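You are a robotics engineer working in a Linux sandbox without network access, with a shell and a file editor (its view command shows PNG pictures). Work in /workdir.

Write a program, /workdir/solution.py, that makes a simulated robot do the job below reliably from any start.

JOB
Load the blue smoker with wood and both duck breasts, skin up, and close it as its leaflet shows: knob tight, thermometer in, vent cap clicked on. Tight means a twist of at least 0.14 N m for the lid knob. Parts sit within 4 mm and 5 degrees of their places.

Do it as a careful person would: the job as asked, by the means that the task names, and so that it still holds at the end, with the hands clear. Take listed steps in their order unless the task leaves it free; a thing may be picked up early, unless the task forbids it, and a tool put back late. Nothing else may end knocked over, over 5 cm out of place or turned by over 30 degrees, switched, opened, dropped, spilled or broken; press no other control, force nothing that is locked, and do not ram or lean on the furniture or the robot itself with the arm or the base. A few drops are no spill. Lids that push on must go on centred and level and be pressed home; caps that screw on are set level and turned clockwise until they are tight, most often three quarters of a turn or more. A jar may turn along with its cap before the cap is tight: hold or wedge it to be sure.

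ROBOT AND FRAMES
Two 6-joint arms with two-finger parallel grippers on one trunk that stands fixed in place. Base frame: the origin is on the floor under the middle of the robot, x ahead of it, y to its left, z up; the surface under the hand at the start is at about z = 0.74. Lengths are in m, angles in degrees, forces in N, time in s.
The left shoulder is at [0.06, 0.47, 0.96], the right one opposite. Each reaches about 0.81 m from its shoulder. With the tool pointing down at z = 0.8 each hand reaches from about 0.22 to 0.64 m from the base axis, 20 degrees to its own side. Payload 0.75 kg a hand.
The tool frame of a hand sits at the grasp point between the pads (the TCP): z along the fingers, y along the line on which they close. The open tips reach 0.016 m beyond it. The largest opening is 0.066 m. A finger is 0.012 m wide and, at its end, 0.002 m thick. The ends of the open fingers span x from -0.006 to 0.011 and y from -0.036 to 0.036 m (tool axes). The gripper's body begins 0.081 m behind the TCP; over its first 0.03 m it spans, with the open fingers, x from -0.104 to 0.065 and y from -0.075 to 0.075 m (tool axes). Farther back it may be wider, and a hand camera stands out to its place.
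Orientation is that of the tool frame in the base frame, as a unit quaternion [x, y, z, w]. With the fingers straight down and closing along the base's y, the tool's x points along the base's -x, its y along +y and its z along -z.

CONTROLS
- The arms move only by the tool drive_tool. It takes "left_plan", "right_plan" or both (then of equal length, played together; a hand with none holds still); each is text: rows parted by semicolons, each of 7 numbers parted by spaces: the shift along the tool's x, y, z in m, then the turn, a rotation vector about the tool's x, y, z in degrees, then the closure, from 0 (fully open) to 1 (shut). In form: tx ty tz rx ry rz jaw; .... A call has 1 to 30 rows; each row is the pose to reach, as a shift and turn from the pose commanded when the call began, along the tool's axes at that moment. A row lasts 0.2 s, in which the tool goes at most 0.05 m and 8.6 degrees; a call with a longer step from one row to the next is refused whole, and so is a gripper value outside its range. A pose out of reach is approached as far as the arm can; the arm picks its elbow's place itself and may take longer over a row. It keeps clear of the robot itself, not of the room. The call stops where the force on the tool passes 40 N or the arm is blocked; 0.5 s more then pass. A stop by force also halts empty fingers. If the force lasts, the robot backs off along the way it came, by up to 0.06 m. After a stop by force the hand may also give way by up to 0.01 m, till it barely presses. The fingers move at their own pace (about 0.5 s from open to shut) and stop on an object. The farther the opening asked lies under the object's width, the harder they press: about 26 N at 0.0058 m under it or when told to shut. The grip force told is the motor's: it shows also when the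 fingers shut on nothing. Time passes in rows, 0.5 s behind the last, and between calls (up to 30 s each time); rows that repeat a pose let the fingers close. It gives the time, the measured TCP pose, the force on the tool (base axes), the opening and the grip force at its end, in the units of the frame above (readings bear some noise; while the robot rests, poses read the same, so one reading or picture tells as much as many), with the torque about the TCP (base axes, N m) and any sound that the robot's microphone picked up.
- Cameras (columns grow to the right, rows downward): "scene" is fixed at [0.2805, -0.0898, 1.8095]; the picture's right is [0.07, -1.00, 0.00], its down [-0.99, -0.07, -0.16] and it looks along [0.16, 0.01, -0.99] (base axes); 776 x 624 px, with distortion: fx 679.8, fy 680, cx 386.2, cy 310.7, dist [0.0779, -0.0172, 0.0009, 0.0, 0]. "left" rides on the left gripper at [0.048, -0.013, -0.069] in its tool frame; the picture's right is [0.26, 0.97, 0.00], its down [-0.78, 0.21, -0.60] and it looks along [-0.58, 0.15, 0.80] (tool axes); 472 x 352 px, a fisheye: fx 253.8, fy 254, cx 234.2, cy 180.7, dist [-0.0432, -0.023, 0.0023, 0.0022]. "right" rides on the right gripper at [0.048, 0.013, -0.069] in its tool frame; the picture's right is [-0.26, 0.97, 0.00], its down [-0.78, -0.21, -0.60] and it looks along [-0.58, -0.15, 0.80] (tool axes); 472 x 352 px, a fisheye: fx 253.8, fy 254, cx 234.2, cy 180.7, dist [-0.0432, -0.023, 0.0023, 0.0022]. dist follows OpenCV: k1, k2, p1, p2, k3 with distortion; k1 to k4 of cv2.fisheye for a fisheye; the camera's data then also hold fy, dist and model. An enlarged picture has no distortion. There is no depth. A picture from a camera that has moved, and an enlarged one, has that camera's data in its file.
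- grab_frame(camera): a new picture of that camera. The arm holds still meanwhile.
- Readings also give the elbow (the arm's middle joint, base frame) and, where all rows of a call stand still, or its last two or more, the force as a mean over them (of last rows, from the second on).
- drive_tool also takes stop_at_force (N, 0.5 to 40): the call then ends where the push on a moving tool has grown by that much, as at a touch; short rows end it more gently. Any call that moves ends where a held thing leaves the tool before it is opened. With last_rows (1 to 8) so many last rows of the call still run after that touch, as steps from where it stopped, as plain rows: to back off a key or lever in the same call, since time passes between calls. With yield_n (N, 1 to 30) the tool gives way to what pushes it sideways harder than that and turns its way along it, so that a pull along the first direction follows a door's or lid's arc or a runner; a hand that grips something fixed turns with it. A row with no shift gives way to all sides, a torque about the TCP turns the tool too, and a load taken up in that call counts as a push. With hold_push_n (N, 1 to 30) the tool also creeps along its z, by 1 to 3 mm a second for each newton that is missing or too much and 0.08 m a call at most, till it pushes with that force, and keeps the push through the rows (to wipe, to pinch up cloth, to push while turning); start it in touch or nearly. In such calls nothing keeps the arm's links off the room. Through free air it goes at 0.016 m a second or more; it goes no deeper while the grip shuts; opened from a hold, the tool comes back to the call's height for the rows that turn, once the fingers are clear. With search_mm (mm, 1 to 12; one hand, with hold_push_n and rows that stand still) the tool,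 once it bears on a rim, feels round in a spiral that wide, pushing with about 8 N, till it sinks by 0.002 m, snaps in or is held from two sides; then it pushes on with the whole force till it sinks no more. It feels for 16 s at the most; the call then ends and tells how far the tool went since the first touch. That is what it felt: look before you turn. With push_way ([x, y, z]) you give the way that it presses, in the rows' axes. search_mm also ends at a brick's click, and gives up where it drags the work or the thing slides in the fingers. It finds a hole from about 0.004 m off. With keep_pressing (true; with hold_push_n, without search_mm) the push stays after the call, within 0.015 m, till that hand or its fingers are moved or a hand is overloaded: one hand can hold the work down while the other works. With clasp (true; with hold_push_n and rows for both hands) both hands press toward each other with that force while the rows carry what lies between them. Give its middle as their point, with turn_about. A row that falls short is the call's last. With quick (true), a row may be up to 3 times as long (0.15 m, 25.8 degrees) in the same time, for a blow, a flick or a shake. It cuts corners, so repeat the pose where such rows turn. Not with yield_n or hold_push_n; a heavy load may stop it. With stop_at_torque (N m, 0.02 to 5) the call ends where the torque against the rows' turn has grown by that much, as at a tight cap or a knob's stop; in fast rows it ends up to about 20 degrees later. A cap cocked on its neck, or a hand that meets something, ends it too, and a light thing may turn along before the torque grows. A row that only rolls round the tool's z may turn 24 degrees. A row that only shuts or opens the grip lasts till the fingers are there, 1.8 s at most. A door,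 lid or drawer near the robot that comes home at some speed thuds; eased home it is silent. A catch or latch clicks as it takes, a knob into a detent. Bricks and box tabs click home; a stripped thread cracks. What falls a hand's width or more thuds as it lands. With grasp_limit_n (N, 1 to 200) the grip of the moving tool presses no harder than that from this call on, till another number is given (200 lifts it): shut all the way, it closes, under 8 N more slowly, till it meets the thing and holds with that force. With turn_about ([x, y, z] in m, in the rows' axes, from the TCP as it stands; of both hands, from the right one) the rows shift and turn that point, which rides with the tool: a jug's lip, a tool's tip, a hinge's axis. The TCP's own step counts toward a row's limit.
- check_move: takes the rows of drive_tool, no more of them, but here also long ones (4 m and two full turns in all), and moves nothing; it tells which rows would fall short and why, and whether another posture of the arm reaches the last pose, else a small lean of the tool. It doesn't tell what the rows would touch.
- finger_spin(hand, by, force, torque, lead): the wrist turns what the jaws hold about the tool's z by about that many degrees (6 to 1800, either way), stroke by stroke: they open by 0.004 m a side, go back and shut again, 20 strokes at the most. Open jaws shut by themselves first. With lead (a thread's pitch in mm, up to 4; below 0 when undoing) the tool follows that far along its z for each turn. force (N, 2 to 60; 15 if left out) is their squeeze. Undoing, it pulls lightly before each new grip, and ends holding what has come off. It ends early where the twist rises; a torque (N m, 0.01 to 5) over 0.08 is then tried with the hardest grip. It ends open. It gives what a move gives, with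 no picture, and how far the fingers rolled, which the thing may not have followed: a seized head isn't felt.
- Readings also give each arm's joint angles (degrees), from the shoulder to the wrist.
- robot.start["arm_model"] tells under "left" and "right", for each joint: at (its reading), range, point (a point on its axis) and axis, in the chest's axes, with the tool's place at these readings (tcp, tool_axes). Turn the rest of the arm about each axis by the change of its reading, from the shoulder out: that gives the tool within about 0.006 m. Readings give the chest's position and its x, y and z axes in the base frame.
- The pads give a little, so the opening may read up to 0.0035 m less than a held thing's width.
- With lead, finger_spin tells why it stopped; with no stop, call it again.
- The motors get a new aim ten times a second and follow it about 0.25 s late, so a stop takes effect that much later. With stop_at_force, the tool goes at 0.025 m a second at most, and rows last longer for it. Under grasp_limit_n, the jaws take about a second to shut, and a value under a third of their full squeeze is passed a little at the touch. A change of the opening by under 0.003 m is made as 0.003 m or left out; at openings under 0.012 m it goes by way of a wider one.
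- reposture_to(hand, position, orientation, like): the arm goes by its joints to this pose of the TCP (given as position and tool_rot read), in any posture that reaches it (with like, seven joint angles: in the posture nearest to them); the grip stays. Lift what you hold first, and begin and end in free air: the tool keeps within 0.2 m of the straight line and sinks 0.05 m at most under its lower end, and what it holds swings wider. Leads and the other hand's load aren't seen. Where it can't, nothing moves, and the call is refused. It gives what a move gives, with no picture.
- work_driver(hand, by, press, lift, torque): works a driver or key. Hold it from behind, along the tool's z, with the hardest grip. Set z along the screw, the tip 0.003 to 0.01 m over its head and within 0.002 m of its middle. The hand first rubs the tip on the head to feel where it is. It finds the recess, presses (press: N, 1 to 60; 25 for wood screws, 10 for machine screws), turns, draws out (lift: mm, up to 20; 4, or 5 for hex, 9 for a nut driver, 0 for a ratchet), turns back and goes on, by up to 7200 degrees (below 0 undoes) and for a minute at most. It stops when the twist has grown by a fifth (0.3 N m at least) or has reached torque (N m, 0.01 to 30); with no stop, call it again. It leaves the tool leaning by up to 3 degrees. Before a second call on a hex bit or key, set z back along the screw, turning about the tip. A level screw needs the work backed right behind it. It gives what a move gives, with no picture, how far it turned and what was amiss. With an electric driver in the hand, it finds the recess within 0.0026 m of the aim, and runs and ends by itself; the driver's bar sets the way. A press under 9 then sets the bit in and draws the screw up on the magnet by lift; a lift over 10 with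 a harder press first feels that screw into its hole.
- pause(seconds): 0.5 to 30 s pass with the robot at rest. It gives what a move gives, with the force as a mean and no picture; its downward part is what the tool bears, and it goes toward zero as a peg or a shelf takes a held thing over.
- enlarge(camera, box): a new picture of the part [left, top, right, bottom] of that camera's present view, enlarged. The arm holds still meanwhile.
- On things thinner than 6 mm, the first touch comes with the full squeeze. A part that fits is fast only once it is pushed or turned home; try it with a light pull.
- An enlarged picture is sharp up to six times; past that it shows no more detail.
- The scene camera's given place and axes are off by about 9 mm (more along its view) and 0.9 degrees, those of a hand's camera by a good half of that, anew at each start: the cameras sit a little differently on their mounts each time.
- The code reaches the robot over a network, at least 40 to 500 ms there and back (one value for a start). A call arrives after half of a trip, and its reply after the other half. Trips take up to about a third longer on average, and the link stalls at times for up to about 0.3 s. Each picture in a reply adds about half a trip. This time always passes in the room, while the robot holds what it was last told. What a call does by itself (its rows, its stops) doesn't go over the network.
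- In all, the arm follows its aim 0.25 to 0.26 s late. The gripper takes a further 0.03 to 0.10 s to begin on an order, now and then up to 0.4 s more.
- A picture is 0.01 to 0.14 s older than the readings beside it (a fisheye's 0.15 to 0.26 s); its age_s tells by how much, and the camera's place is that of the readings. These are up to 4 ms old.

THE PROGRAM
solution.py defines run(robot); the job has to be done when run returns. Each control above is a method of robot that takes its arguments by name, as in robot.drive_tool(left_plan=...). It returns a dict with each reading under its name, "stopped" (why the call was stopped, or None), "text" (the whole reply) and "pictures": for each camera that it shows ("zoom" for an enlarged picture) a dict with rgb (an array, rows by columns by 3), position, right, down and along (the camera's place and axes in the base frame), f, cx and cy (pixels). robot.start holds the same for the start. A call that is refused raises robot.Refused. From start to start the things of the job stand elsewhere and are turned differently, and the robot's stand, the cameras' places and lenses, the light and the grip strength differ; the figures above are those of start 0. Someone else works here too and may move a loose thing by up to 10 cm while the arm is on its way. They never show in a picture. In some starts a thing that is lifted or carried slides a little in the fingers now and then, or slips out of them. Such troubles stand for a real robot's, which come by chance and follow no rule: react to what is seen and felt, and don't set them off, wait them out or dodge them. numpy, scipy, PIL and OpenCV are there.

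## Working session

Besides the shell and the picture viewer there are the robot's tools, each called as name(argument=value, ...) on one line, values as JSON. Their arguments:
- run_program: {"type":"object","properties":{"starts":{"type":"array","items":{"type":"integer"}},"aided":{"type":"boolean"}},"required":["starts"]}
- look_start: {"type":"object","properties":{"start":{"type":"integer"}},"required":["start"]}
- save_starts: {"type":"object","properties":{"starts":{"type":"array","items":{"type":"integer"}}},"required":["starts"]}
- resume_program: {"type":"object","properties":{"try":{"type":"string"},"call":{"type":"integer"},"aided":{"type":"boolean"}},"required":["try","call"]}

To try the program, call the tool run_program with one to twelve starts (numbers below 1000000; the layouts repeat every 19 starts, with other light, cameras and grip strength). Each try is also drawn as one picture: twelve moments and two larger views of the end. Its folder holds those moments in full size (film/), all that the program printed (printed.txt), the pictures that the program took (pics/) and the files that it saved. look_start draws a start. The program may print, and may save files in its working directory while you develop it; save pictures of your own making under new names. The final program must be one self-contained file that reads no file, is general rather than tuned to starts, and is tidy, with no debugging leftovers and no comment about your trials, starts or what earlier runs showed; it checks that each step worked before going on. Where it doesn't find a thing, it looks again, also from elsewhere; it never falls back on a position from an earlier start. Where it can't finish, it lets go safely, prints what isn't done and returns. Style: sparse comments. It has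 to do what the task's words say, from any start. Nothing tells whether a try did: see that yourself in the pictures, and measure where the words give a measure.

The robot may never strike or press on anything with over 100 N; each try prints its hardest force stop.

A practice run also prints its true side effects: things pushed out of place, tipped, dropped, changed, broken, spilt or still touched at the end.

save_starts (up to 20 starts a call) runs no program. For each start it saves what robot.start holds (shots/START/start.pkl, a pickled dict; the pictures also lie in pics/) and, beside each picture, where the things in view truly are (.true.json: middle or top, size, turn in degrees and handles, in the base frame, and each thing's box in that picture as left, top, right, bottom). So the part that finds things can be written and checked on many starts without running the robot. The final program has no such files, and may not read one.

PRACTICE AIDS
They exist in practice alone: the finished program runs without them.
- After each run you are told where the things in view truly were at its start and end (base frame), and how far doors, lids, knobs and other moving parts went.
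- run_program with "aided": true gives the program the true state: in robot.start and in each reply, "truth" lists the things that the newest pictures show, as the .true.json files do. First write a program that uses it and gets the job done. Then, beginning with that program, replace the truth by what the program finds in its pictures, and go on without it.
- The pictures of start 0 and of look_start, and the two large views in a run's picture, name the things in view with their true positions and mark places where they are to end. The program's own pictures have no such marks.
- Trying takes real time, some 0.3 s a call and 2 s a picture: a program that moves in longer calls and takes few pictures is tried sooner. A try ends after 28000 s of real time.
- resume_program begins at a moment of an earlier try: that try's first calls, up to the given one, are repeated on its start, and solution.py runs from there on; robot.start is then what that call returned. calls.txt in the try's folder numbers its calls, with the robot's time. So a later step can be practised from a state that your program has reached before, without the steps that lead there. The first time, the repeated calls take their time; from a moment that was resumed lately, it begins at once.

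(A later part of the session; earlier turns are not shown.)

```bash
cd /workdir && cat src/d_belief.py src/e_arm.py src/f_world.py
```

```text
# ---------------------------------------------------------------- arm geometry

UPPER, BEND, FORE, HAND = 305.85, 11.227, 300.0, 199.7


def chain(side, q):
    """The tool's pose, and a point on and the direction of each joint's axis."""
    waist = rz(q[0])
    forearm = waist @ ry(q[1] + q[2])
    rolled = forearm @ rz(q[3])
    tool = rolled @ ry(q[4]) @ rz(q[5])
    shoulder = np.array([60, 470 * side, 960.0])
    elbow = shoulder + UPPER * (waist @ ry(q[1] + BEND))[:, 2]
    wrist = elbow + FORE * forearm[:, 2]
    return (pose(wrist + HAND * tool[:, 2], tool), np.array([shoulder, shoulder, elbow, wrist, wrist, wrist]),
            np.array([EZ, waist[:, 1], waist[:, 1], forearm[:, 2], rolled[:, 1], tool[:, 2]]))


def fk(side, q):
    return chain(side, q)[0]


def jacobian(side, q):
    T, points, axes = chain(side, q)
    return np.r_[np.radians(np.cross(axes, T[:3, 3] - points).T), axes.T]


def ik(side, T):
    w = T[:3, 3] - HAND * T[:3, 2] - [60, 470 * side, 960]
    cosine = (w @ w - UPPER ** 2 - FORE ** 2) / (2 * UPPER * FORE)
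    if abs(cosine) >= 1:
        return None
    bend = np.arccos(cosine)
    upper = np.arctan2(np.hypot(w[0], w[1]), w[2]) - np.arctan2(FORE * np.sin(bend), UPPER + FORE * cosine)
    waist, upper, bend = np.degrees([np.arctan2(w[1], w[0]), upper, bend])
    M = (rz(waist) @ ry(upper + bend)).T @ T[:3, :3]
    wrist = [np.arctan2(M[1, 2], M[0, 2]), np.arccos(np.clip(M[2, 2], -1, 1)), np.arctan2(M[2, 1], -M[2, 0])]
    return np.r_[waist, upper - BEND, bend + BEND, np.degrees(wrist)]


def joint_loads(side, q):
    """How much of the arm's weight each joint bears, about 1 at full stretch."""
    outward = fk(side, q)[:3, 2] @ rz(q[0])[:, 0]
    upper, fore = np.sin(np.radians([q[1] + BEND, q[1] + q[2]]))
    return np.array([0, 0.6 * upper + 0.4 * fore + 0.1 * outward, fore + 0.25 * outward, 0, outward, 0])


# ---------------------------------------------------------------- estimation

class Belief:
    """An extended Kalman filter over named vectors and poses."""

    def __init__(self):
        self.value, self.slots, self.cov = {}, {}, np.zeros((0, 0))

    def __getitem__(self, name):
        return self.value[name]

    def moved(self, name, step):
        value = self.value[name]
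        return nudge(value, step) if value.ndim == 2 else value + step

    def put(self, name, value, sd):
        """Sets a block afresh, independent of all others."""
        if name not in self.slots:
            self.slots[name] = np.arange(len(sd)) + len(self.cov)
            self.cov = np.pad(self.cov, (0, len(sd)))
        slot = self.slots[name]
        self.value[name] = value
        self.cov[slot], self.cov[:, slot] = 0, 0
        self.cov[slot, slot] = np.square(sd)

    def blur(self, name, sd):
        self.cov[self.slots[name], self.slots[name]] += np.square(sd)

    def fade(self, name, keep, sd):
        slot = self.slots[name]
        self.value[name] = self.value[name] * keep
        self.cov[slot] *= keep
        self.cov[:, slot] *= keep
        self.blur(name, np.sqrt(1 - keep ** 2) * np.array(sd))

    def slope(self, function, names):
        """A pose that depends on the named blocks, and its derivative."""
        T, H = function(), np.zeros((6, len(self.cov)))
        for name in set(names):
            saved = self.value[name]
            for column, step in zip(self.slots[name], np.eye(len(self.slots[name])) * 1e-3):
                self.value[name] = self.moved(name, step)
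                H[:, column] = between(T, function()) * 1e3
                self.value[name] = saved
        return T, H

    def derive(self, name, function, names, sd):
        """Replaces a pose by a function of the present state."""
        T, H = self.slope(function, names)
        slot, cross = self.slots[name], H @ self.cov
        self.cov[slot], self.cov[:, slot] = cross, cross.T
        self.cov[np.ix_(slot, slot)] = cross @ H.T + np.diag(np.square(sd))
        self.value[name] = T

    def absorb(self, H, spread, step, information):
        """Takes in a step that was fitted with spread as its prior."""
        gain = self.cov @ H.T
        change = gain @ np.linalg.solve(spread, step)
        self.cov = self.cov - gain @ np.linalg.solve(information @ spread + np.eye(len(step)), information) @ gain.T
        self.cov = (self.cov + self.cov.T) / 2
        self.value = {name: self.moved(name, change[slot]) for name, slot in self.slots.items()}

    def measure(self, H, miss, sd):
        spread = H @ self.cov @ H.T + np.diag(np.square(sd))
        self.absorb(H, spread, miss, np.eye(len(miss)) * 1e6)



# ---------------------------------------------------------------- arm control

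# Reading minus command of each joint once it has moved up, or down, its range.
LAG = np.array([[-0.14, 0.12], [0.41, 3.35], [-0.1, 0.8], [-0.15, 0.15], [-0.22, 0.34], [-0.33, 0.28]])
LIMITS = np.array([[-165, -95, 24, -165, 8, -172], [165, 65, 172, 165, 123, 172]])
DRIFT = [1, 1, 1, 0.25, 0.25, 0.25]
OPEN = 66


class Stopped(Trouble):
    """A move ended early."""


class Arm:
    """One arm, with its friction and with the errors of its readings as parts of the belief."""

    def __init__(self, robot, belief, name):
        self.robot, self.belief, self.name = robot, belief, name
        self.side = side = 1 if name == "left" else -1
        self.signs = np.array([-side, 1, 1, -side, 1, -side])
        self.blocks = [(name, part) for part in ("zero", "flex", "tool", "drift")]
        belief.put(self.blocks[0], np.zeros(6), [1.2, 1.5, 1.5, 3, 2.5, 2.5])
        belief.put(self.blocks[1], np.zeros(6), [0.8] * 6)
        belief.put(self.blocks[2], np.eye(4), [2, 2, 3, 0.4, 0.4, 0.4])
        belief.put(self.blocks[3], np.zeros(6), DRIFT)
        self.mount = name, "mount"
        axes = np.c_[[0.256 * side, 0.9667, 0], [-0.7756, 0.2054 * side, -0.5969], [-0.577, 0.1528 * side, 0.8023]]
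        belief.put(self.mount, pose([47.8, -12.6 * side, -70], turn(turn_of(axes))), [4, 4, 4, 0.35, 0.35, 0.35])
        self.q, self.held, self.jaw, self.parked, self.synced = None, None, 0.0, False, False
        self.way, self.extra = np.zeros(6, int), np.zeros((6, 2))
        self.read(robot.start)
        self.aim = self.q - self.lag(self.q)

    def read(self, reply):
        name = self.name
        T = pose(np.array(reply[name + "_position"]) * 1000, Rotation.from_quat(reply[name + "_tool_rot"]).as_matrix())
        q = np.delete(reply[name + "_joint angles"], 2) * self.signs
        J = jacobian(self.side, q)
        q = q + np.linalg.solve(J.T @ J + 1.3 * np.eye(6), J.T @ between(fk(self.side, q), T))
        if self.q is not None:
            self.belief.fade(self.blocks[3], np.exp(-norm((q - self.q) * [1, 1, 1, 0.6, 0.6, 0.4]) / 40), DRIFT)
        self.q, self.reply, self.width = q, reply, reply[name + "_gripper_width"] * 1000

    def place(self, q=None):
        """Where the tool truly is at these readings."""
        zero, flex, tool, drift = (self.belief[block] for block in self.blocks)
        q = self.q if q is None else q
        return nudge(fk(self.side, q + zero + flex * joint_loads(self.side, q)) @ tool, drift)

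    def camera(self):
        return self.place() @ self.belief[self.mount]

    def joints_for(self, T):
        zero, flex, tool, drift = (self.belief[block] for block in self.blocks)
        q = ik(self.side, nudge(T, -drift) @ inv(tool))
        if q is not None:
            q = q - zero - flex * joint_loads(self.side, q - zero)
            if ((q > LIMITS[0]) & (q < LIMITS[1])).all():
                return q
        return None

    def lag(self, q):
        scale = np.ones(6)
        scale[1:3] = np.maximum(0.2, joint_loads(self.side, q)[1:3])
        return LAG[range(6), self.way] * scale + self.extra[range(6), self.way]

    def path(self, A, B, step=25):
        """Readings along a straight, eased move, turning whichever way the wrist allows."""
        yaw = yaw_of(B[:3, :3] @ A[:3, :3].T)
        rest, shift = turn_of(rz(-yaw) @ B[:3, :3] @ A[:3, :3].T), B[:3, 3] - A[:3, 3]
        for angle in (yaw, yaw - np.copysign(360, yaw)):
            count = int(1.5 * max(norm(shift), 3.5 * abs(angle), 3.5 * norm(rest)) / step) + 2
            t = np.linspace(0, 1, count + 1)
            path = [self.joints_for(pose(A[:3, 3] + s * shift, rz(s * angle) @ turn(s * rest) @ A[:3, :3]))
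                    for s in t * t * (3 - 2 * t)]
            if all(q is not None for q in path) and abs(np.diff(path, axis=0)).max() < 25:
                return path[1:]
        return None

    def play(self, aims, **options):
        """Sends commanded joint angles as rows."""
        for first in range(0, len(aims), 30):
            origin, part = inv(fk(self.side, self.aim)), aims[first:first + 30]
            steps = [origin @ fk(self.side, q) for q in part]
            rows = "; ".join(" ".join(f"{v:.6f}" for v in (*D[:3, 3] / 1000, *turn_of(D), self.jaw)) for D in steps)
            self.read(self.robot.drive_tool(**{self.name + "_plan": rows}, **options))
            self.aim, self.parked = part[-1], False
            trace("play", self.name, len(part), "dev", self.q - self.aim, "F", np.array(self.reply[self.name + "_contact_force"]), "w", round(self.width, 1), options, brief(self.reply))  # DEV
            if self.reply["stopped"] or "out of reach" in self.reply["text"]:
                self.lose_aim()
                raise Stopped(f"the {self.name} arm stopped: {self.reply['stopped'] or 'out of reach'}")

    def lose_aim(self):
        self.aim, self.synced = self.q - [0, 1.8, 0.3, 0, 0, 0], False

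    def follow(self, path, learn=True, **options):
        """Moves the readings along a path, commanding each joint ahead by its friction."""
        last, aims, asked = self.q, [self.aim], np.zeros(6, bool)
        for k, q in enumerate(path):
            way = self.way
            moves = abs((path[min(2, len(path) - 1)] if k < 2 else q) - last) > 0.04
            self.way = np.where(moves, (path[min(2, len(path) - 1)] if k < 2 else q) < last, way)
            stages = [self.q, q] if k == 0 and (way != self.way).any() else [q]
            last, asked = np.where(moves & (k > 1), q, last), asked | moves
            for stage in stages:
                aim = np.where(asked, stage - self.lag(stage), aims[-1])
                step = between(fk(self.side, aims[-1]), fk(self.side, aim))
                aims += list(np.linspace(aims[-1], aim, int(max(norm(step[:3]) / 45, norm(step[3:]) / 8)) + 2)[1:])
        before = self.q  # DEV
        self.play(aims[1:] + aims[-1:], **options)
        pickle.dump((self.side, before, np.array(path), np.array(aims), self.q, self.way.copy(), asked, learn, self.held and self.held.sort), open("moves.pkl", "ab"))  # DEV
        if learn:
            self.extra[range(6), self.way] += np.clip(self.q - path[-1], -1.5, 1.5) * asked
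        trace("  miss", between(self.place(path[-1]), self.place()), "q", self.q - path[-1], "way", self.way)  # DEV

    def go(self, T, step=25, **options):
        path = self.path(self.place(), T, step)
        if path is None:
            raise Trouble(f"the {self.name} arm cannot reach {T[:3, 3].round()}")
        self.follow(path, **options)

    def creep(self, T, point=TIP, **options):
        """A short move of a point of the tool that spares the shoulder and elbow, which stick."""
        here, offset = self.place(), pose(point)
        weight, cost = np.array([1, 1, 0.5, 0.8, 0.8, 0.8]), np.array([0.5, 0.5, 1.0, 0.2, 0.2, 0.2])
        J = jacobian(self.side, self.q)
        J[:3] += np.radians(np.cross(J[3:].T, here[:3, :3] @ point).T)
        J, miss = J * weight[:, None], between(here @ offset, T @ offset) * weight
        for _ in range(3):
            change = np.linalg.solve(J.T @ J + np.diag(cost ** 2), J.T @ miss)
            cost[abs(change) < [0.04, 0.12, 0.45, 0, 0, 0]] = 1e3
        self.follow(list(np.linspace(self.q, self.q + change, int(norm(miss) / 1.5) + 2)[1:]), **options)
        return between(self.place() @ offset, T @ offset)

    def settle(self, T, tolerance=0.5, point=TIP):
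        miss = between(self.place() @ pose(point), T @ pose(point))
        for _ in range(3):
            if norm(miss[:2]) < tolerance and abs(miss[2]) < 1 + tolerance and norm(miss[3:]) < 1.3:
                break
            miss = self.creep(T, point)

    def jump(self, T):
        """Goes through free air by the joints, which also sets the command anew."""
        q = self.joints_for(T)
        if q is None:
            raise Trouble(f"the {self.name} arm cannot reach {T[:3, 3].round()}")
        self.way, self.extra = (q < self.q) * 1, np.zeros((6, 2))
        aim = q - self.lag(q)
        goal = fk(self.side, aim)
        self.read(self.robot.reposture_to(hand=self.name, position=list(goal[:3, 3] / 1000),
                                          orientation=list(Rotation.from_matrix(goal[:3, :3]).as_quat()),
                                          like=list(np.insert(aim * self.signs, 2, 0))))
        self.aim, self.parked, self.synced = aim, False, True
        trace("jump", self.name, T[:3, 3], "q", q, "miss", self.q - q, brief(self.reply))  # DEV
        if self.reply["stopped"]:
            self.lose_aim()
            raise Stopped(f"the {self.name} arm stopped: {self.reply['stopped']}")

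    def open(self, width=OPEN):
        self.jaw = 1 - min(width, OPEN) / OPEN
        self.play([self.aim] * 3, grasp_limit_n=200)

    def shut(self, force):
        self.jaw = 1.0
        self.play([self.aim] * 5, grasp_limit_n=force)


# ---------------------------------------------------------------- the things and how they are seen

class Thing:
    """A thing whose pose is kept relative to what bears it: the table, another thing or an arm."""

    def __init__(self, belief, name):
        self.belief, self.name, self.sort = belief, name, name.split()[0]
        self.kind, self.parent, self.found, self.done = KINDS[self.sort], None, False, False
        belief.put(name, flat(400, 0, 0), [100] * 6)

    @property
    def blocks(self):
        return [self.name] + (self.parent.blocks if self.parent else [])

    def place(self):
        return self.parent.place() @ self.belief[self.name] if self.parent else self.belief[self.name]

    def known(self):
        return self.found and (not isinstance(self.parent, Thing) or self.parent.known())

    def rides(self, other):
        return self is other or self.parent is other or (isinstance(self.parent, Thing) and self.parent.rides(other))

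    def attach(self, parent, relative, sd):
        self.parent, self.found = parent, True
        self.belief.put(self.name, relative, sd)

    def rest(self, parent, z, shift, spin):
        """Takes the thing to stand level at a height in its new parent's frame."""
        T = inv(parent.place()) @ self.place() if parent else self.place()
        self.attach(parent, flat(*T[:2, 3], yaw_of(T), z), [shift, shift, 0.3, 0.2, 0.2, spin])


class World:
    def __init__(self, robot):
        self.robot, self.belief = robot, Belief()
        self.things = {name: Thing(self.belief, name) for name in (
            "lid", "pan", "stand", "thermometer", "cap", "guard", "grid", "board", "duck 1", "duck 2", "knob",
            "block 1", "block 2", "block 3")}
        self.belief.put("scene", np.eye(4), [8, 8, 12, 0.7, 0.7, 0.7])
        self.arms = [Arm(robot, self.belief, name) for name in ("left", "right")]
        self.overview = Shot(robot.start["pictures"]["scene"])
        self.scene_mount = self.overview.T

    def known(self):
        return [thing for thing in self.things.values() if thing.known()]

    def scene_camera(self):
        error = self.belief["scene"]
        return pose(self.scene_mount[:3, 3] + error[:3, 3], error[:3, :3] @ self.scene_mount[:3, :3])

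    def fit(self, shot, camera, blocks, subject, edges_at, size, slack=1.0, wanted=0.4):
        """Fits a subject's edges to a picture and takes the result in if enough of them match."""
        shot.T = start = camera()
        T, H = self.belief.slope(lambda: start @ inv(camera()) @ subject.place(), blocks + subject.blocks)
        ray = np.r_[T[:3, 3] - start[:3, 3], 0, 0, 0] * 0.3 / size
        spread = H @ self.belief.cov @ H.T + slack ** 2 * (np.diag([0.25] * 3 + [20 / size] * 3) ** 2 + np.outer(ray, ray))
        rounds = 4 if np.trace(spread[:3, :3]) > 30 or np.trace(spread[3:, 3:]) > 12 else 2
        step, information, share, count = fit_edges(shot, edges_at, T, spread, rounds)
        good = share > wanted and count > 20
        trace("  fit", subject.name, "ok" if good else "BAD", round(share, 2), count, step, "sd", np.sqrt(np.diag(spread))) if count or subject.name == self.focus else 0  # DEV
        if good:
            self.belief.absorb(H, spread, step, information)
            shot.T = camera()
        return share if good or (wanted > 1 and count > 12) else 0

    def around(self, thing):
        return [(other.kind, other.place()) for other in self.known()
                if other is not thing and norm((other.place() - thing.place())[:3, 3]) < 330]

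    def fit_thing(self, shot, camera, blocks, thing, wanted=0.4):
        eye, others = camera()[:3, 3], self.around(thing)
        return self.fit(shot, camera, blocks, thing, lambda T: visible_edges(thing.kind, T, eye, others),
                        thing.kind.size[:2].max(), 3 if thing.sort == "duck" else 1, wanted)

    def align(self, shot, camera, blocks, things):
        """Fits several things as one, which finds a camera's pose from far off."""
        anchor, eye, parts = things[0], camera()[:3, 3], []
        for thing in things:
            into = inv(anchor.place()) @ thing.place()
            rows = visible_edges(thing.kind, thing.place(), eye, self.around(thing))
            parts.append(np.c_[apply(into, rows[:, :3]), rows[:, 3:6] @ into[:3, :3].T, rows[:, 6:9] @ into[:3, :3].T,
                               rows[:, 9:]][::2])
        return self.fit(shot, camera, blocks, anchor, lambda T: np.vstack(parts), 300, 6, 0.3)

    def in_view(self, shot, thing):
        """The share of a thing's edges that a picture can show."""
        T, eye = thing.place(), shot.T[:3, 3]
        points = apply(T, visible_edges(thing.kind, T, eye, self.around(thing))[:, :3])
        seen = sample(shot.free, np.r_[shot.project(points), [[0, 0]]][None], cv2.INTER_NEAREST).sum()
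        return seen / max(1, len(visible_edges(thing.kind, T, eye, [])))

    def look(self, arm, *things):
        """Looks with a hand's camera at what it holds, at these things and at landmarks; returns the shares matched."""
        shot = Shot(self.robot.grab_frame(camera=arm.name)["pictures"][arm.name])
        blocks, shares = arm.blocks + [arm.mount], {}
        trace("look", arm.name, "#%d" % mark(shot), "at", arm.place()[:3, 3], "q", arm.q); self.focus = things[0].name if things else None  # DEV
        if not arm.held:
            self.fit(shot, arm.camera, blocks, arm, lambda T: finger_edges(arm.width), 200, 0.5, 0.6)
        shot.T = arm.camera()
        for finger in finger_solids(arm.width):
            shot.hide(arm.place(), finger, 1.2)
        if arm.held:
            shares[arm.held] = self.fit_thing(shot, arm.camera, blocks, arm.held, 0.3)
            for solid in arm.held.kind.solids:
                shot.hide(arm.held.place(), solid, 2)
        marks = [thing for thing in self.known() if not thing.rides(arm) and self.in_view(shot, thing) > 0.3]
        marks.sort(key=lambda thing: norm(thing.place()[:3, 3] - shot.T[:3, 3]) / thing.kind.size[:2].max() ** 0.5)
        _, H = self.belief.slope(arm.camera, blocks)
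        if marks and np.trace((H @ self.belief.cov @ H.T)[3:, 3:]) > 3:
            self.align(shot, arm.camera, blocks, marks)
        for thing in [thing for thing in marks if thing not in things and thing.sort != "duck"][:3]:
            self.fit_thing(shot, arm.camera, blocks, thing, 0.55)
        for thing in things:
            shares[thing] = self.fit_thing(shot, arm.camera, blocks, thing)
        keep(shot)  # DEV
        self.shot = shot
        return shares

    def hide_arms(self, shot):
        for arm in self.arms:
            _, points, _ = chain(arm.side, arm.q)
            for solid in hand_body(round(arm.width)).solids:
                shot.hide(arm.place(), solid, 10)
            for a, b in ((points[1], points[2]), (points[2], points[3])):
                shot.hide(np.eye(4), Solid(np.vstack([end + slab(40, 40, -40, 40).corners for end in (a, b)])), 10)

    def zoom(self, points, margin):
        """An enlarged scene picture around some points."""
        self.overview.T = self.scene_camera()
        pixels = self.overview.project(points)
        low, high = pixels.min(0) - margin * 0.65, pixels.max(0) + margin * 0.65
        grow = np.maximum(0, 110 - (high - low)) / 2
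        low, high = np.clip([low - grow, high + grow], 0, self.overview.size)
        if (high - low).min() < 20:
            return None
        shot = Shot(self.robot.enlarge(camera="scene", box=[int(v) for v in (*low, *high)])["pictures"]["zoom"])
        shot.T = self.scene_camera()
        self.hide_arms(shot)
        trace("zoom", "#%d" % mark(shot)); self.focus = None  # DEV
        return shot

    def look_from_above(self, *things):
        shot = self.zoom(np.vstack([apply(thing.place(), thing.kind.wire) for thing in things]), 25)
        shares = {thing: self.fit_thing(shot, self.scene_camera, ["scene"], thing) if shot else 0 for thing in things}
        keep(shot)  # DEV
        return shares

    def layout(self, *without):
        """The bodies around, with their poses, but for some things and what they bear."""
        return [(PLATFORM, np.eye(4))] + [(thing.kind, thing.place()) for thing in self.known()
                                          if not any(thing.rides(other) for other in without)]


def clearance(body, T, layout, far=30):
    return min([far] + [body.gap(T, other, U, far) for other, U in layout])
```

```bash
cd /workdir && cat src/g_survey.py src/h_plan.py src/i_hands.py
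```

```text
# ---------------------------------------------------------------- finding the things

# Mean and spread of a colour, as tones less those of the table, and what any other colour counts.
COLOURS = {"wood": ((0, 0, 0), (0.4, 0.12, 0.045), 0.05), "blue": ((-0.17, 0.65, 0.05), (0.4, 0.25, 0.12), 0.02),
           "steel": ((0.2, 0.25, 0.01), (0.3, 0.1, 0.06), 0.05), "black": ((-0.25, 0.25, 0), (0.25, 0.12, 0.06), 0.05),
           "rubber": ((-0.95, 0.28, 0), (0.3, 0.15, 0.08), 0.05), "red": ((0, -0.35, -0.35), (0.3, 0.22, 0.15), 0.05),
           "skin": ((0.19, 0.06, 0.03), (0.3, 0.11, 0.05), 0.1), "cherry": ((0.17, 0, 0.01), (0.11, 0.1, 0.05), 0.35)}


def patch(x, y, z, a, b):
    return np.array([[x + i * a, y + k * b, z] for i in (-1, 0, 1) for k in (-1, 0, 1)])


AROUND = "wood", np.array([34 * rz(a)[:, 0] for a in range(0, 360, 30)])
PATCHES = {
    "pan": [("blue", patch(0, 0, 60, 52, 87))],
    "lid": [("blue", patch(0, 0, 40, 55, 45)), ("rubber", patch(0, GROMMET, 46, 2, 2))],
    "guard": [("steel", patch(0, 0, 27, 42, 78))], "grid": [("wood", patch(0, 0, 2, 45, 78))],
    "block": [("cherry", patch(0, 0, 17, 8, 7)), AROUND], "duck": [("skin", patch(0, 0, 24, 30, 8))],
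    "knob": [("black", patch(0, 0, 28, 8, 8)), AROUND], "cap": [("red", patch(0, 0, 17, 4, 4))],
    "thermometer": [("steel", patch(0, 0, 53, 7, 7))], "stand": [("wood", patch(6, 0, 40, 1, 16))],
    "board": [("steel", np.vstack([patch(0, 0, 8, 6, 24), patch(0, 0, 8, 134, 27)]))],
}
SYMMETRY = {"knob": 1, "cap": 1, "thermometer": 1, "lid": 360, "stand": 360}
ON_STAND = {"thermometer": flat(-18, 0, 0, 6), "cap": flat(22, 0, 0, 40)}
MISTAKES = {"block": [np.eye(4), flat(0, 0, 90, 0)], "grid": [flat(0, y, 0, 0) for y in (0, -12, 12)]}
ORIGIN, CELLS, PITCH = np.array([50, -720]), (400, 680), 2


class TopView:
    """A picture redrawn from above on a level plane."""

    def __init__(self, shot, z):
        self.eye, self.z = shot.T[:3, 3], z
        x, y = np.indices(CELLS) * PITCH + ORIGIN[:, None, None]
        pixels = shot.project(np.dstack([x, y, np.full(CELLS, z)]))
        self.free = sample(shot.free, pixels, cv2.INTER_NEAREST) > 0
        self.tones = sample(shot.tones, pixels)
        table = self.free & (abs(x - 375) < 145) & (abs(y + 100) < 330) & (self.tones[..., 1] < -0.12)
        self.tones -= np.median(self.tones[table], 0) if table.any() else 0

    def likeness(self, colour):
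        mean, spread, least = COLOURS[colour]
        tones = self.tones - mean
        if colour == "cherry":
            tones[..., 0] -= cv2.resize(median_filter(self.tones[::4, ::4, 0], 9), CELLS[::-1])
        return (least + (1 - least) * np.exp(-0.5 * ((tones / spread) ** 2).sum(2)) * self.free).astype("f4")

    def edge_maps(self):
        """The strength of edges for eight directions of their normal."""
        gx, gy = np.gradient(self.tones, axis=(0, 1))
        sizes = [norm(gx * np.cos(a) + gy * np.sin(a), axis=2) for a in np.arange(8) * np.pi / 8]
        sizes = [np.maximum(0, sizes[k] - 0.7 * sizes[(k + 4) % 8]) for k in range(8)]
        return [np.where(self.free, cv2.GaussianBlur(cv2.dilate(size / (size + 0.03), np.ones((2, 2))), (0, 0), 0.8),
                         0.2).astype("f4") for size in sizes]

    def cells(self, points):
        points = self.eye + (points - self.eye) * (self.z - self.eye[2]) / (points[:, 2:] - self.eye[2])
        return (points[:, :2] - ORIGIN) / PITCH


def search(shot, sort, z, patches):
    """The poses at which a picture looks most like a thing standing at height z, with their scores."""
    kind, found = KINDS[sort], []
    view = TopView(shot, z + 0.6 * kind.size[2])
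    edges, colours = view.edge_maps(), [view.likeness(colour) for colour, _ in patches]
    half = int(np.clip((view.eye[2] - z) / 16, 20, 60))
    yaws = np.arange(0, SYMMETRY.get(sort, 180), np.clip(800 // kind.size[:2].max(), 4, 10))

    def mean_at(maps, cells, weights):
        total = np.zeros((2 * half, 2 * half), "f4")
        for image, (i, k), weight in zip(maps, np.rint(cells).astype(int) - half, weights):
            if 0 <= i <= CELLS[0] - 2 * half and 0 <= k <= CELLS[1] - 2 * half:
                total += weight * image[i:i + 2 * half, k:k + 2 * half]
        return total / (np.sum(weights) + 1e-9)

    for x, y in itertools.product(np.arange(190, 700, 2 * half * PITCH), np.arange(-560, 500, 2 * half * PITCH)):
        middle = np.array([x, y]) + half * PITCH
        for yaw in yaws:
            T = flat(*middle, yaw, z)
            score = 1.0
            for image, (_, points) in zip(colours, patches):
                score = score * mean_at([image] * len(points), view.cells(apply(T, points)), [1] * len(points))
            if score.max() < 0.15:
                continue
            rows = visible_edges(kind, T, view.eye, [])
            points = apply(T, rows[:, :3])
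            cells = view.cells(points)
            tangent = view.cells(points + rows[:, 3:6] @ T[:3, :3].T) - cells
            bins = (np.rint(np.arctan2(tangent[:, 1], tangent[:, 0]) * 8 / np.pi).astype(int) + 4) % 8
            score = np.sqrt(score) * mean_at([edges[k] for k in bins], cells, rows[:, 12])
            for _ in range(4):
                i, k = np.unravel_index(score.argmax(), score.shape)
                found.append((score[i, k], flat(x + i * PITCH, y + k * PITCH, yaw, z)))
                score[max(0, i - 8):i + 9, max(0, k - 8):k + 9] = 0
    best = []
    for score, T in sorted(found, key=lambda item: -item[0])[:600]:
        if T[0, 3] < 720 and all(norm((T - U)[:2, 3]) > 0.6 * kind.size[:2].min() for _, U in best):
            best.append((score, T))
    return best[:6]


class Survey(World):
    """Keeps track of what stands where on the table."""

    left_end = -np.inf

    def rise(self, arm, z=905):
        for _ in range(3):
            try:
                if arm.place()[2, 3] < z - 8:
                    arm.go(at_height(arm.place(), z), 20)
                return
            except Stopped:
                if arm.held:
                    raise

    def park_arms(self):
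        for arm in self.arms:
            if not arm.parked:
                self.rise(arm)
                arm.jump(pose([50, arm.side * 200, 1030], rz(-arm.side * 90) @ DOWN))
                arm.parked = True

    def suppose(self, thing, T, camera, blocks):
        """Puts a thing where a camera seems to show it, level and as unsure as that camera's pose."""
        board, relative, z = self.things["board"], inv(camera()) @ T, TABLE
        if thing.sort == "duck" and board.known() and board.kind.gap_to(apply(inv(board.place()), [T[:3, 3]]), 9) < 9:
            z += board.kind.size[2]

        def seen():
            eye, there = camera()[:3, 3], camera() @ relative
            x, y, _ = eye + (there[:3, 3] - eye) * (z - eye[2]) / (there[2, 3] - eye[2])
            return flat(x, y, yaw_of(there), z)

        shift = 3 + thing.kind.size.max() / 40
        thing.parent = None
        self.belief.derive(thing.name, seen, blocks, [shift, shift, 0.3, 0.1, 0.1, 2 + 250 / thing.kind.size.max()])

    def find_in(self, thing, shot, camera, blocks):
        """Searches a picture for a thing and checks the likely places, on enlarged pictures if it is the scene's."""
        shot.T, free = camera(), shot.free.copy()
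        for other in self.known():
            for solid in other.kind.solids * ((thing.sort, other.sort) != ("duck", "board")):
                shot.hide(other.place(), solid, 0)
        patches = PATCHES[thing.sort] + [(colour, apply(T, points)) for name, T in ON_STAND.items()
                                         if self.things[name].parent is thing for colour, points in PATCHES[name]]
        places = search(shot, thing.sort, TABLE + 8 * (thing.sort == "duck"), patches)
        shot.free = free
        trace("FIND", thing.name, [(round(float(s), 2), T[:2, 3]) for s, T in places[:4]])  # DEV
        for score, T in places[:4]:
            if score < (0.15 if thing.sort == "stand" else 0.3):
                break
            if SYMMETRY.get(thing.sort, 180) == 180:
                T = flat(*T[:2, 3], wrap(yaw_of(T) + 90, 180) - 90, T[2, 3])
            close = shot if shot.fisheye else self.zoom(apply(T, thing.kind.wire), 30)
            options = [T @ other for other in MISTAKES.get(thing.sort, [np.eye(4)])]
            shares = []
            for option in options * (len(options) > 1 and close is not None):
                self.suppose(thing, option, camera, blocks)
                shares.append(self.fit_thing(close, camera, blocks, thing, 2))
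            self.suppose(thing, options[np.argmax(shares or [0])], camera, blocks)
            thing.found = close is not None and self.fit_thing(close, camera, blocks, thing, 0.45) > 0
            keep(close)  # DEV
            if thing.found:
                return True
        return False

    def scan(self, thing, last):
        """Searches for a thing with the hands' cameras, beginning near where it last was."""
        views = [np.array([x, y]) for x in (300, 470) for y in (-400, -200, 0, 200, 380)]
        for x, y in sorted(views, key=lambda view: norm(view + [60, 0] - last)):
            arm = self.arms[0 if y > 0 else 1]
            T = pose([x, y, 980], ry(8) @ DOWN)
            if arm.joints_for(T) is not None:
                if not arm.parked and not self.arms[arm.side > 0].parked:
                    self.park_arms()
                arm.jump(T)
                arm.open()
                self.look(arm)
                found = self.find_in(thing, self.shot, arm.camera, arm.blocks + [arm.mount])
                self.park_arms()
                if found:
                    return True
        return False

    def survey(self):
        """Checks the things on the table against a new scene picture and finds those that have gone."""
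        self.park_arms()
        shot = self.overview = Shot(self.robot.grab_frame(camera="scene")["pictures"]["scene"])
        shot.T = self.scene_camera()
        self.hide_arms(shot)
        trace("SURVEY #%d" % mark(shot)); self.focus = None  # DEV
        for thing in self.known():
            if not thing.parent and self.in_view(shot, thing) > 0.5:
                thing.found = (self.fit_thing(shot, self.scene_camera, ["scene"], thing, 2) > 0.55
                               or self.look_from_above(thing)[thing] > 0)
        missing = [(thing, thing.place()[:2, 3]) for thing in self.things.values() if not thing.found]
        missing = [(thing, last) for thing, last in missing if not self.find_in(thing, shot, self.scene_camera, ["scene"])]
        for thing, last in missing:
            if not self.scan(thing, last):
                raise Trouble(f"the {thing.sort} is nowhere to be seen")
        shot.T = self.scene_camera()
        keep(shot)  # DEV
        self.map_table(shot)

    def map_table(self, shot):
        """Notes the table's area that is in view and well away from things that are no part of the job."""
        view = TopView(shot, TABLE)
        for thing in self.known():
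            shot.hide(thing.place(), Solid(thing.kind.wire), 12)
        unlike = (view.likeness("wood") < 0.15) & ((view.tones[..., 0] > 0.05) | (view.tones[..., 2] < -0.1))
        foreign = cv2.medianBlur((unlike & TopView(shot, TABLE).free).astype("u1"), 5)
        foreign[:(240 - ORIGIN[0]) // PITCH] = 0
        self.bare = view.free & (cv2.distanceTransform(1 - foreign, cv2.DIST_L2, 3) * PITCH > 50)
        self.left_end = max(self.left_end, *(apply(thing.place(), thing.kind.wire)[:, 1].max() for thing in self.known()))

    def is_bare(self, points):
        i, k = np.clip((points[:, :2] - ORIGIN) // PITCH, 0, np.subtract(CELLS, 1)).astype(int).T
        return self.bare[i, k].all() and points[:, 1].max() < self.left_end - 35


# ---------------------------------------------------------------- grasps and places

class Hold:
    """The tool's pose on a thing, with the fingertips' lowest corner at a point."""

    def __init__(self, point, yaw, lean, tilt, width, room):
        R = rz(yaw) @ rx(tilt) @ ry(-lean) @ DOWN
        self.point = np.add(point, 4.8 * abs(np.sin(np.radians(lean))) * EZ)
        self.T = pose(self.point - R @ TIP, R)
        self.width, self.opening, self.release = width, min(OPEN, width + 2 * room), min(OPEN, width + 9)
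        self.cost = (lean / 20) ** 2 + (tilt / 4) ** 2 + (room < 7)
        self.note = yaw, lean, tilt, room  # DEV


def holds(point, widths, lean, tilts=(0,), rooms=(8, 4.5)):
    """Holds for each direction of the closing line in widths, leaning by up to lean."""
    return [Hold(point, yaw, a, tilt, width, room) for yaw, width in widths.items()
            for a in range(-(lean // 10) * 5, lean + 1, 5) for tilt in tilts for room in rooms]


def all_round(width):
    return {yaw: width for yaw in range(0, 360, 15)}


SIDEWAYS = (0, -3, 3, -6, 6)
HOLDS = {
    "block": holds((0, 0, 3.5), {0: 28, 90: 32, 180: 28, 270: 32}, 30),
    "duck": holds((0, 0, 4), {0: 50, 180: 50}, 40, SIDEWAYS),
    "guard": holds((0, 0, 28.5), {90: 12, 270: 12}, 45, SIDEWAYS, (10,)),
    "grid": holds((0, 0, 10), {0: 3, 180: 3}, 45, SIDEWAYS, (10,)),
    "lid": holds((0, 0, 42), all_round(6), 35, rooms=(10,)),
    "knob": holds((0, 0, 13), all_round(36), 0),
    "cap": holds((0, 0, 5), all_round(24), 0),
    "thermometer": holds((0, 0, 41), all_round(36), 0),
    "stand": holds((0, 0, 18), {0: 44, 180: 44}, 30),
}
for _hold in HOLDS["knob"]:
    _hold.T[:2, 3] = 0
LONG_WALLS = [hold for x in (-66.5, 66.5) for hold in holds((x, 0, 48.5), {90: 3, 270: 3}, 40, SIDEWAYS, (8,))]
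SHORT_WALLS = [hold for y in (-101.5, 101.5) for hold in holds((0, y, 42), {0: 3, 180: 3}, 30, SIDEWAYS, (7,))]
BAR_ENDS = [hold for y in (-43, 43) for hold in holds((0, y, 28.5), {90: 12, 270: 12}, 45, SIDEWAYS, (10,))]


def strain(arm, T):
    """What a tool pose costs for being near the end of the arm's reach."""
    q = ik(arm.side, T)
    if q is None or q[2] < 41 or q[4] < 14 or q[4] > 115 or abs(q[5]) > 162:
        return np.inf
    return (max(0, 65 - q[2]) / 12) ** 2 + (max(0, abs(q[5]) - 140) / 15) ** 2 + (max(0, 30 - q[4]) / 10) ** 2


def crowding(T, width, kind, place, layout):
    """What a tool pose costs for being near the thing it takes and those around."""
    hand = hand_body(round(width))
    gap = clearance(hand, T, layout, 8)
    return np.inf if gap < 2 or hand.gap(T, kind, place, 2) < 1 else (8 - gap) ** 2 / 10


def plan_move(arms, sort, start, goals, before, after, limit=40.0):
    """The cheapest (cost, arm, hold, goal) that takes a thing from start to one of the goals, or None."""
    kind, options, best, picks = KINDS[sort], [], None, {}
    for arm, hold in itertools.product(arms, HOLDS[sort]):
        cost = hold.cost + (strain(arm, start @ hold.T) if start is not None else 0)
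        if cost < limit:
            options += [(cost + strain(arm, goal @ hold.T), arm, hold, goal) for goal in goals]
    for cost, arm, hold, goal in sorted(options, key=lambda option: option[0]):
        if cost >= limit:
            break
        if start is not None:
            if hold not in picks:
                picks[hold] = crowding(start @ hold.T, hold.opening, kind, start, before)
            cost += picks[hold]
        if cost < limit:
            cost += crowding(goal @ hold.T, hold.release, kind, goal, after)
        if cost < limit - 0.2 and (start is None or arm.path(raised(start @ hold.T, 70), raised(goal @ hold.T, 70), 60)):
            best, limit = (cost, arm, hold, goal), cost - 0.3
    return best


def plan_drag(arms, thing, choices, goal, layout):
    """The (arm, hold, pose) that slides a thing farthest toward a goal with the least strain, or None."""
    start, options, best, limit = thing.place(), [], None, np.inf
    way = between(start, goal)
    for arm, hold in itertools.product(arms, choices):
        worst = 0
        for share in np.linspace(0, 1, 13):
            worst = max(worst, strain(arm, nudge(start, share * way) @ hold.T))
            if worst == np.inf:
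                break
            pushing = (start[:3, :3] @ hold.point)[:2] @ way[:2] < 0
            if share * norm(way[:2]) > 15 or share == 1:
                options.append((hold.cost + worst + 2 * pushing + 25 * (1 - share), arm, hold, nudge(start, share * way)))
    for cost, arm, hold, end in sorted(options, key=lambda option: option[0]):
        for T in (start, end):
            if cost < limit:
                cost += crowding(T @ hold.T, hold.opening, thing.kind, T, layout)
        if cost < limit:
            best, limit = (arm, hold, end), cost
    return best


# ---------------------------------------------------------------- handling

class Hands(Survey):
    """Taking, carrying, sliding and setting down."""

    def confirm(self, arm, thing):
        for doubt in (0.4, 7):
            self.belief.blur(thing.name, [doubt, doubt, 0, 0, 0, doubt])
            if self.look(arm, thing)[thing]:
                return
        thing.found = thing.done
        raise Trouble(f"the {thing.sort} is not where it was")

    def grasp(self, arm, thing, hold, force=200):
        def aim(height=0.0):
            return raised(thing.place() @ hold.T, height)

        trace("GRASP", thing.name, arm.name, hold.note, thing.place()[:3, 3])  # DEV
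        arm.jump(at_height(aim(), max(915, aim(90)[2, 3])))
        arm.open(hold.opening)
        self.look(arm)
        for height in (55, 22):
            arm.go(aim(height))
            self.confirm(arm, thing)
        arm.go(aim(7), 8)
        arm.settle(aim(7), 1.0)
        arm.creep(aim())
        arm.settle(aim())
        self.look(arm, thing); audit(self, thing, None); trace("  grasp miss", between(aim(), arm.place()))  # DEV
        arm.shut(force)
        if not hold.width - 4 < arm.width < hold.width + 3:
            raise Trouble(f"the fingers closed to {arm.width:.0f} mm on the {thing.sort}")
        relative = inv(arm.place()) @ thing.place()
        relative[1, 3] -= apply(relative, hold.point)[1]
        thing.attach(arm, relative, [0.7, 0.5, 0.7, 1, 1, 1])
        arm.held = thing

    def let_go(self, arm, width, parent, z, shift=2.0, spin=2.0):
        thing = arm.held
        thing.rest(parent, z, shift, spin)
        arm.held = None
        arm.open(width)
        arm.extra[:] = 0

    def check_load(self, arm, hold, *things):
        """Looks at how the held thing sits, and at some other things."""
        thing = arm.held
        if arm.width < hold.width - 4 or arm.width < 1.2:
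            raise Trouble(f"the {thing.sort} slipped out")
        for doubt in (1, 4):
            self.belief.blur(thing.name, np.array([0.7, 0.2, 0.7, 1, 1.5, 0.7]) * doubt)
            if self.look(arm, *things)[thing]:
                return
        raise Trouble(f"the {thing.sort} is not seen in the hand")

    def carry(self, arm, goal):
        """Takes the held thing to a tool pose, as low as what stands on the way allows."""
        thing, start = arm.held, arm.place()
        layout, hand = self.layout(thing), hand_body(round(arm.width))
        for z in max(start[2, 3], goal[2, 3]) + np.arange(0, 150, 12):
            path = arm.path(at_height(start, z), at_height(goal, z))
            tools = [arm.place(q) for q in path or []]
            if path and all(clearance(thing.kind, T @ self.belief[thing.name], layout, 14) >= 14
                            and clearance(hand, T, layout, 14) >= 14 for T in tools):
                if z > start[2, 3] + 2:
                    arm.go(at_height(start, z), 15)
                arm.go(at_height(goal, z), 20)
                if z > goal[2, 3] + 2:
                    arm.go(goal, 12)
                return
        raise Trouble(f"there is no way for the {thing.sort}")

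    def hover(self, arm, hold, parent, relative, height):
        """Brings the held thing over its place; returns what gives the tool pose at a height above that."""
        thing = arm.held

        def aim(above=0.0):
            goal = parent.place() @ relative if parent else relative
            return raised(goal @ inv(self.belief[thing.name]), above)

        arm.go(raised(arm.place(), 22), 8)
        self.check_load(arm, hold)
        self.carry(arm, aim(height))
        for _ in range(3):
            self.check_load(arm, hold, *[parent] * bool(parent))
            audit(self, thing, parent)  # DEV
            miss = between(arm.place(), aim(height))
            if norm(miss[:2]) < 2.5 and norm(miss[3:]) < 1.5:
                break
            arm.go(aim(height), 8)
        return aim

    def lower(self, arm, aim, gap=7.0):
        """Sets the held thing down, feeling from a gap above its place on; tells how high it came to rest."""
        foot = self.belief[arm.held.name][:3, 3]
        arm.go(aim(gap), 10)
        arm.settle(aim(gap), point=foot)
        for height in np.linspace(gap, -2.5, int(gap / 6) + 3)[1:]:
            miss = arm.creep(aim(height), foot, learn=False)
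            trace("  lowered to", round(height, 1), "miss", miss)  # DEV
            if miss[2] < -3:
                break
        return height - miss[2]

    def withdraw(self, arm, thing):
        arm.go(raised(arm.place(), 50), 12)
        self.confirm(arm, thing)
        audit(self, thing, thing.parent)  # DEV

    def set_aside(self, thing, plan):
        _, arm, hold, goal = plan
        self.grasp(arm, thing, hold)
        self.lower(arm, self.hover(arm, hold, None, goal, 22))
        self.let_go(arm, hold.release, None, TABLE)
        self.withdraw(arm, thing)

    def drag(self, thing, choices, goal):
        plan = plan_drag(self.arms, thing, choices, goal, self.layout(thing))
        if not plan:
            raise Trouble(f"no hand can slide the {thing.sort}")
        arm, hold, end = plan
        self.grasp(arm, thing, hold)
        aim = end @ inv(self.belief[thing.name])
        arm.go(aim, 10)
        if norm(between(arm.place(), aim)[:2]) > 3:
            arm.go(aim, 6)
        self.let_go(arm, hold.opening, None, TABLE, 5, 4)
        self.withdraw(arm, thing)
```

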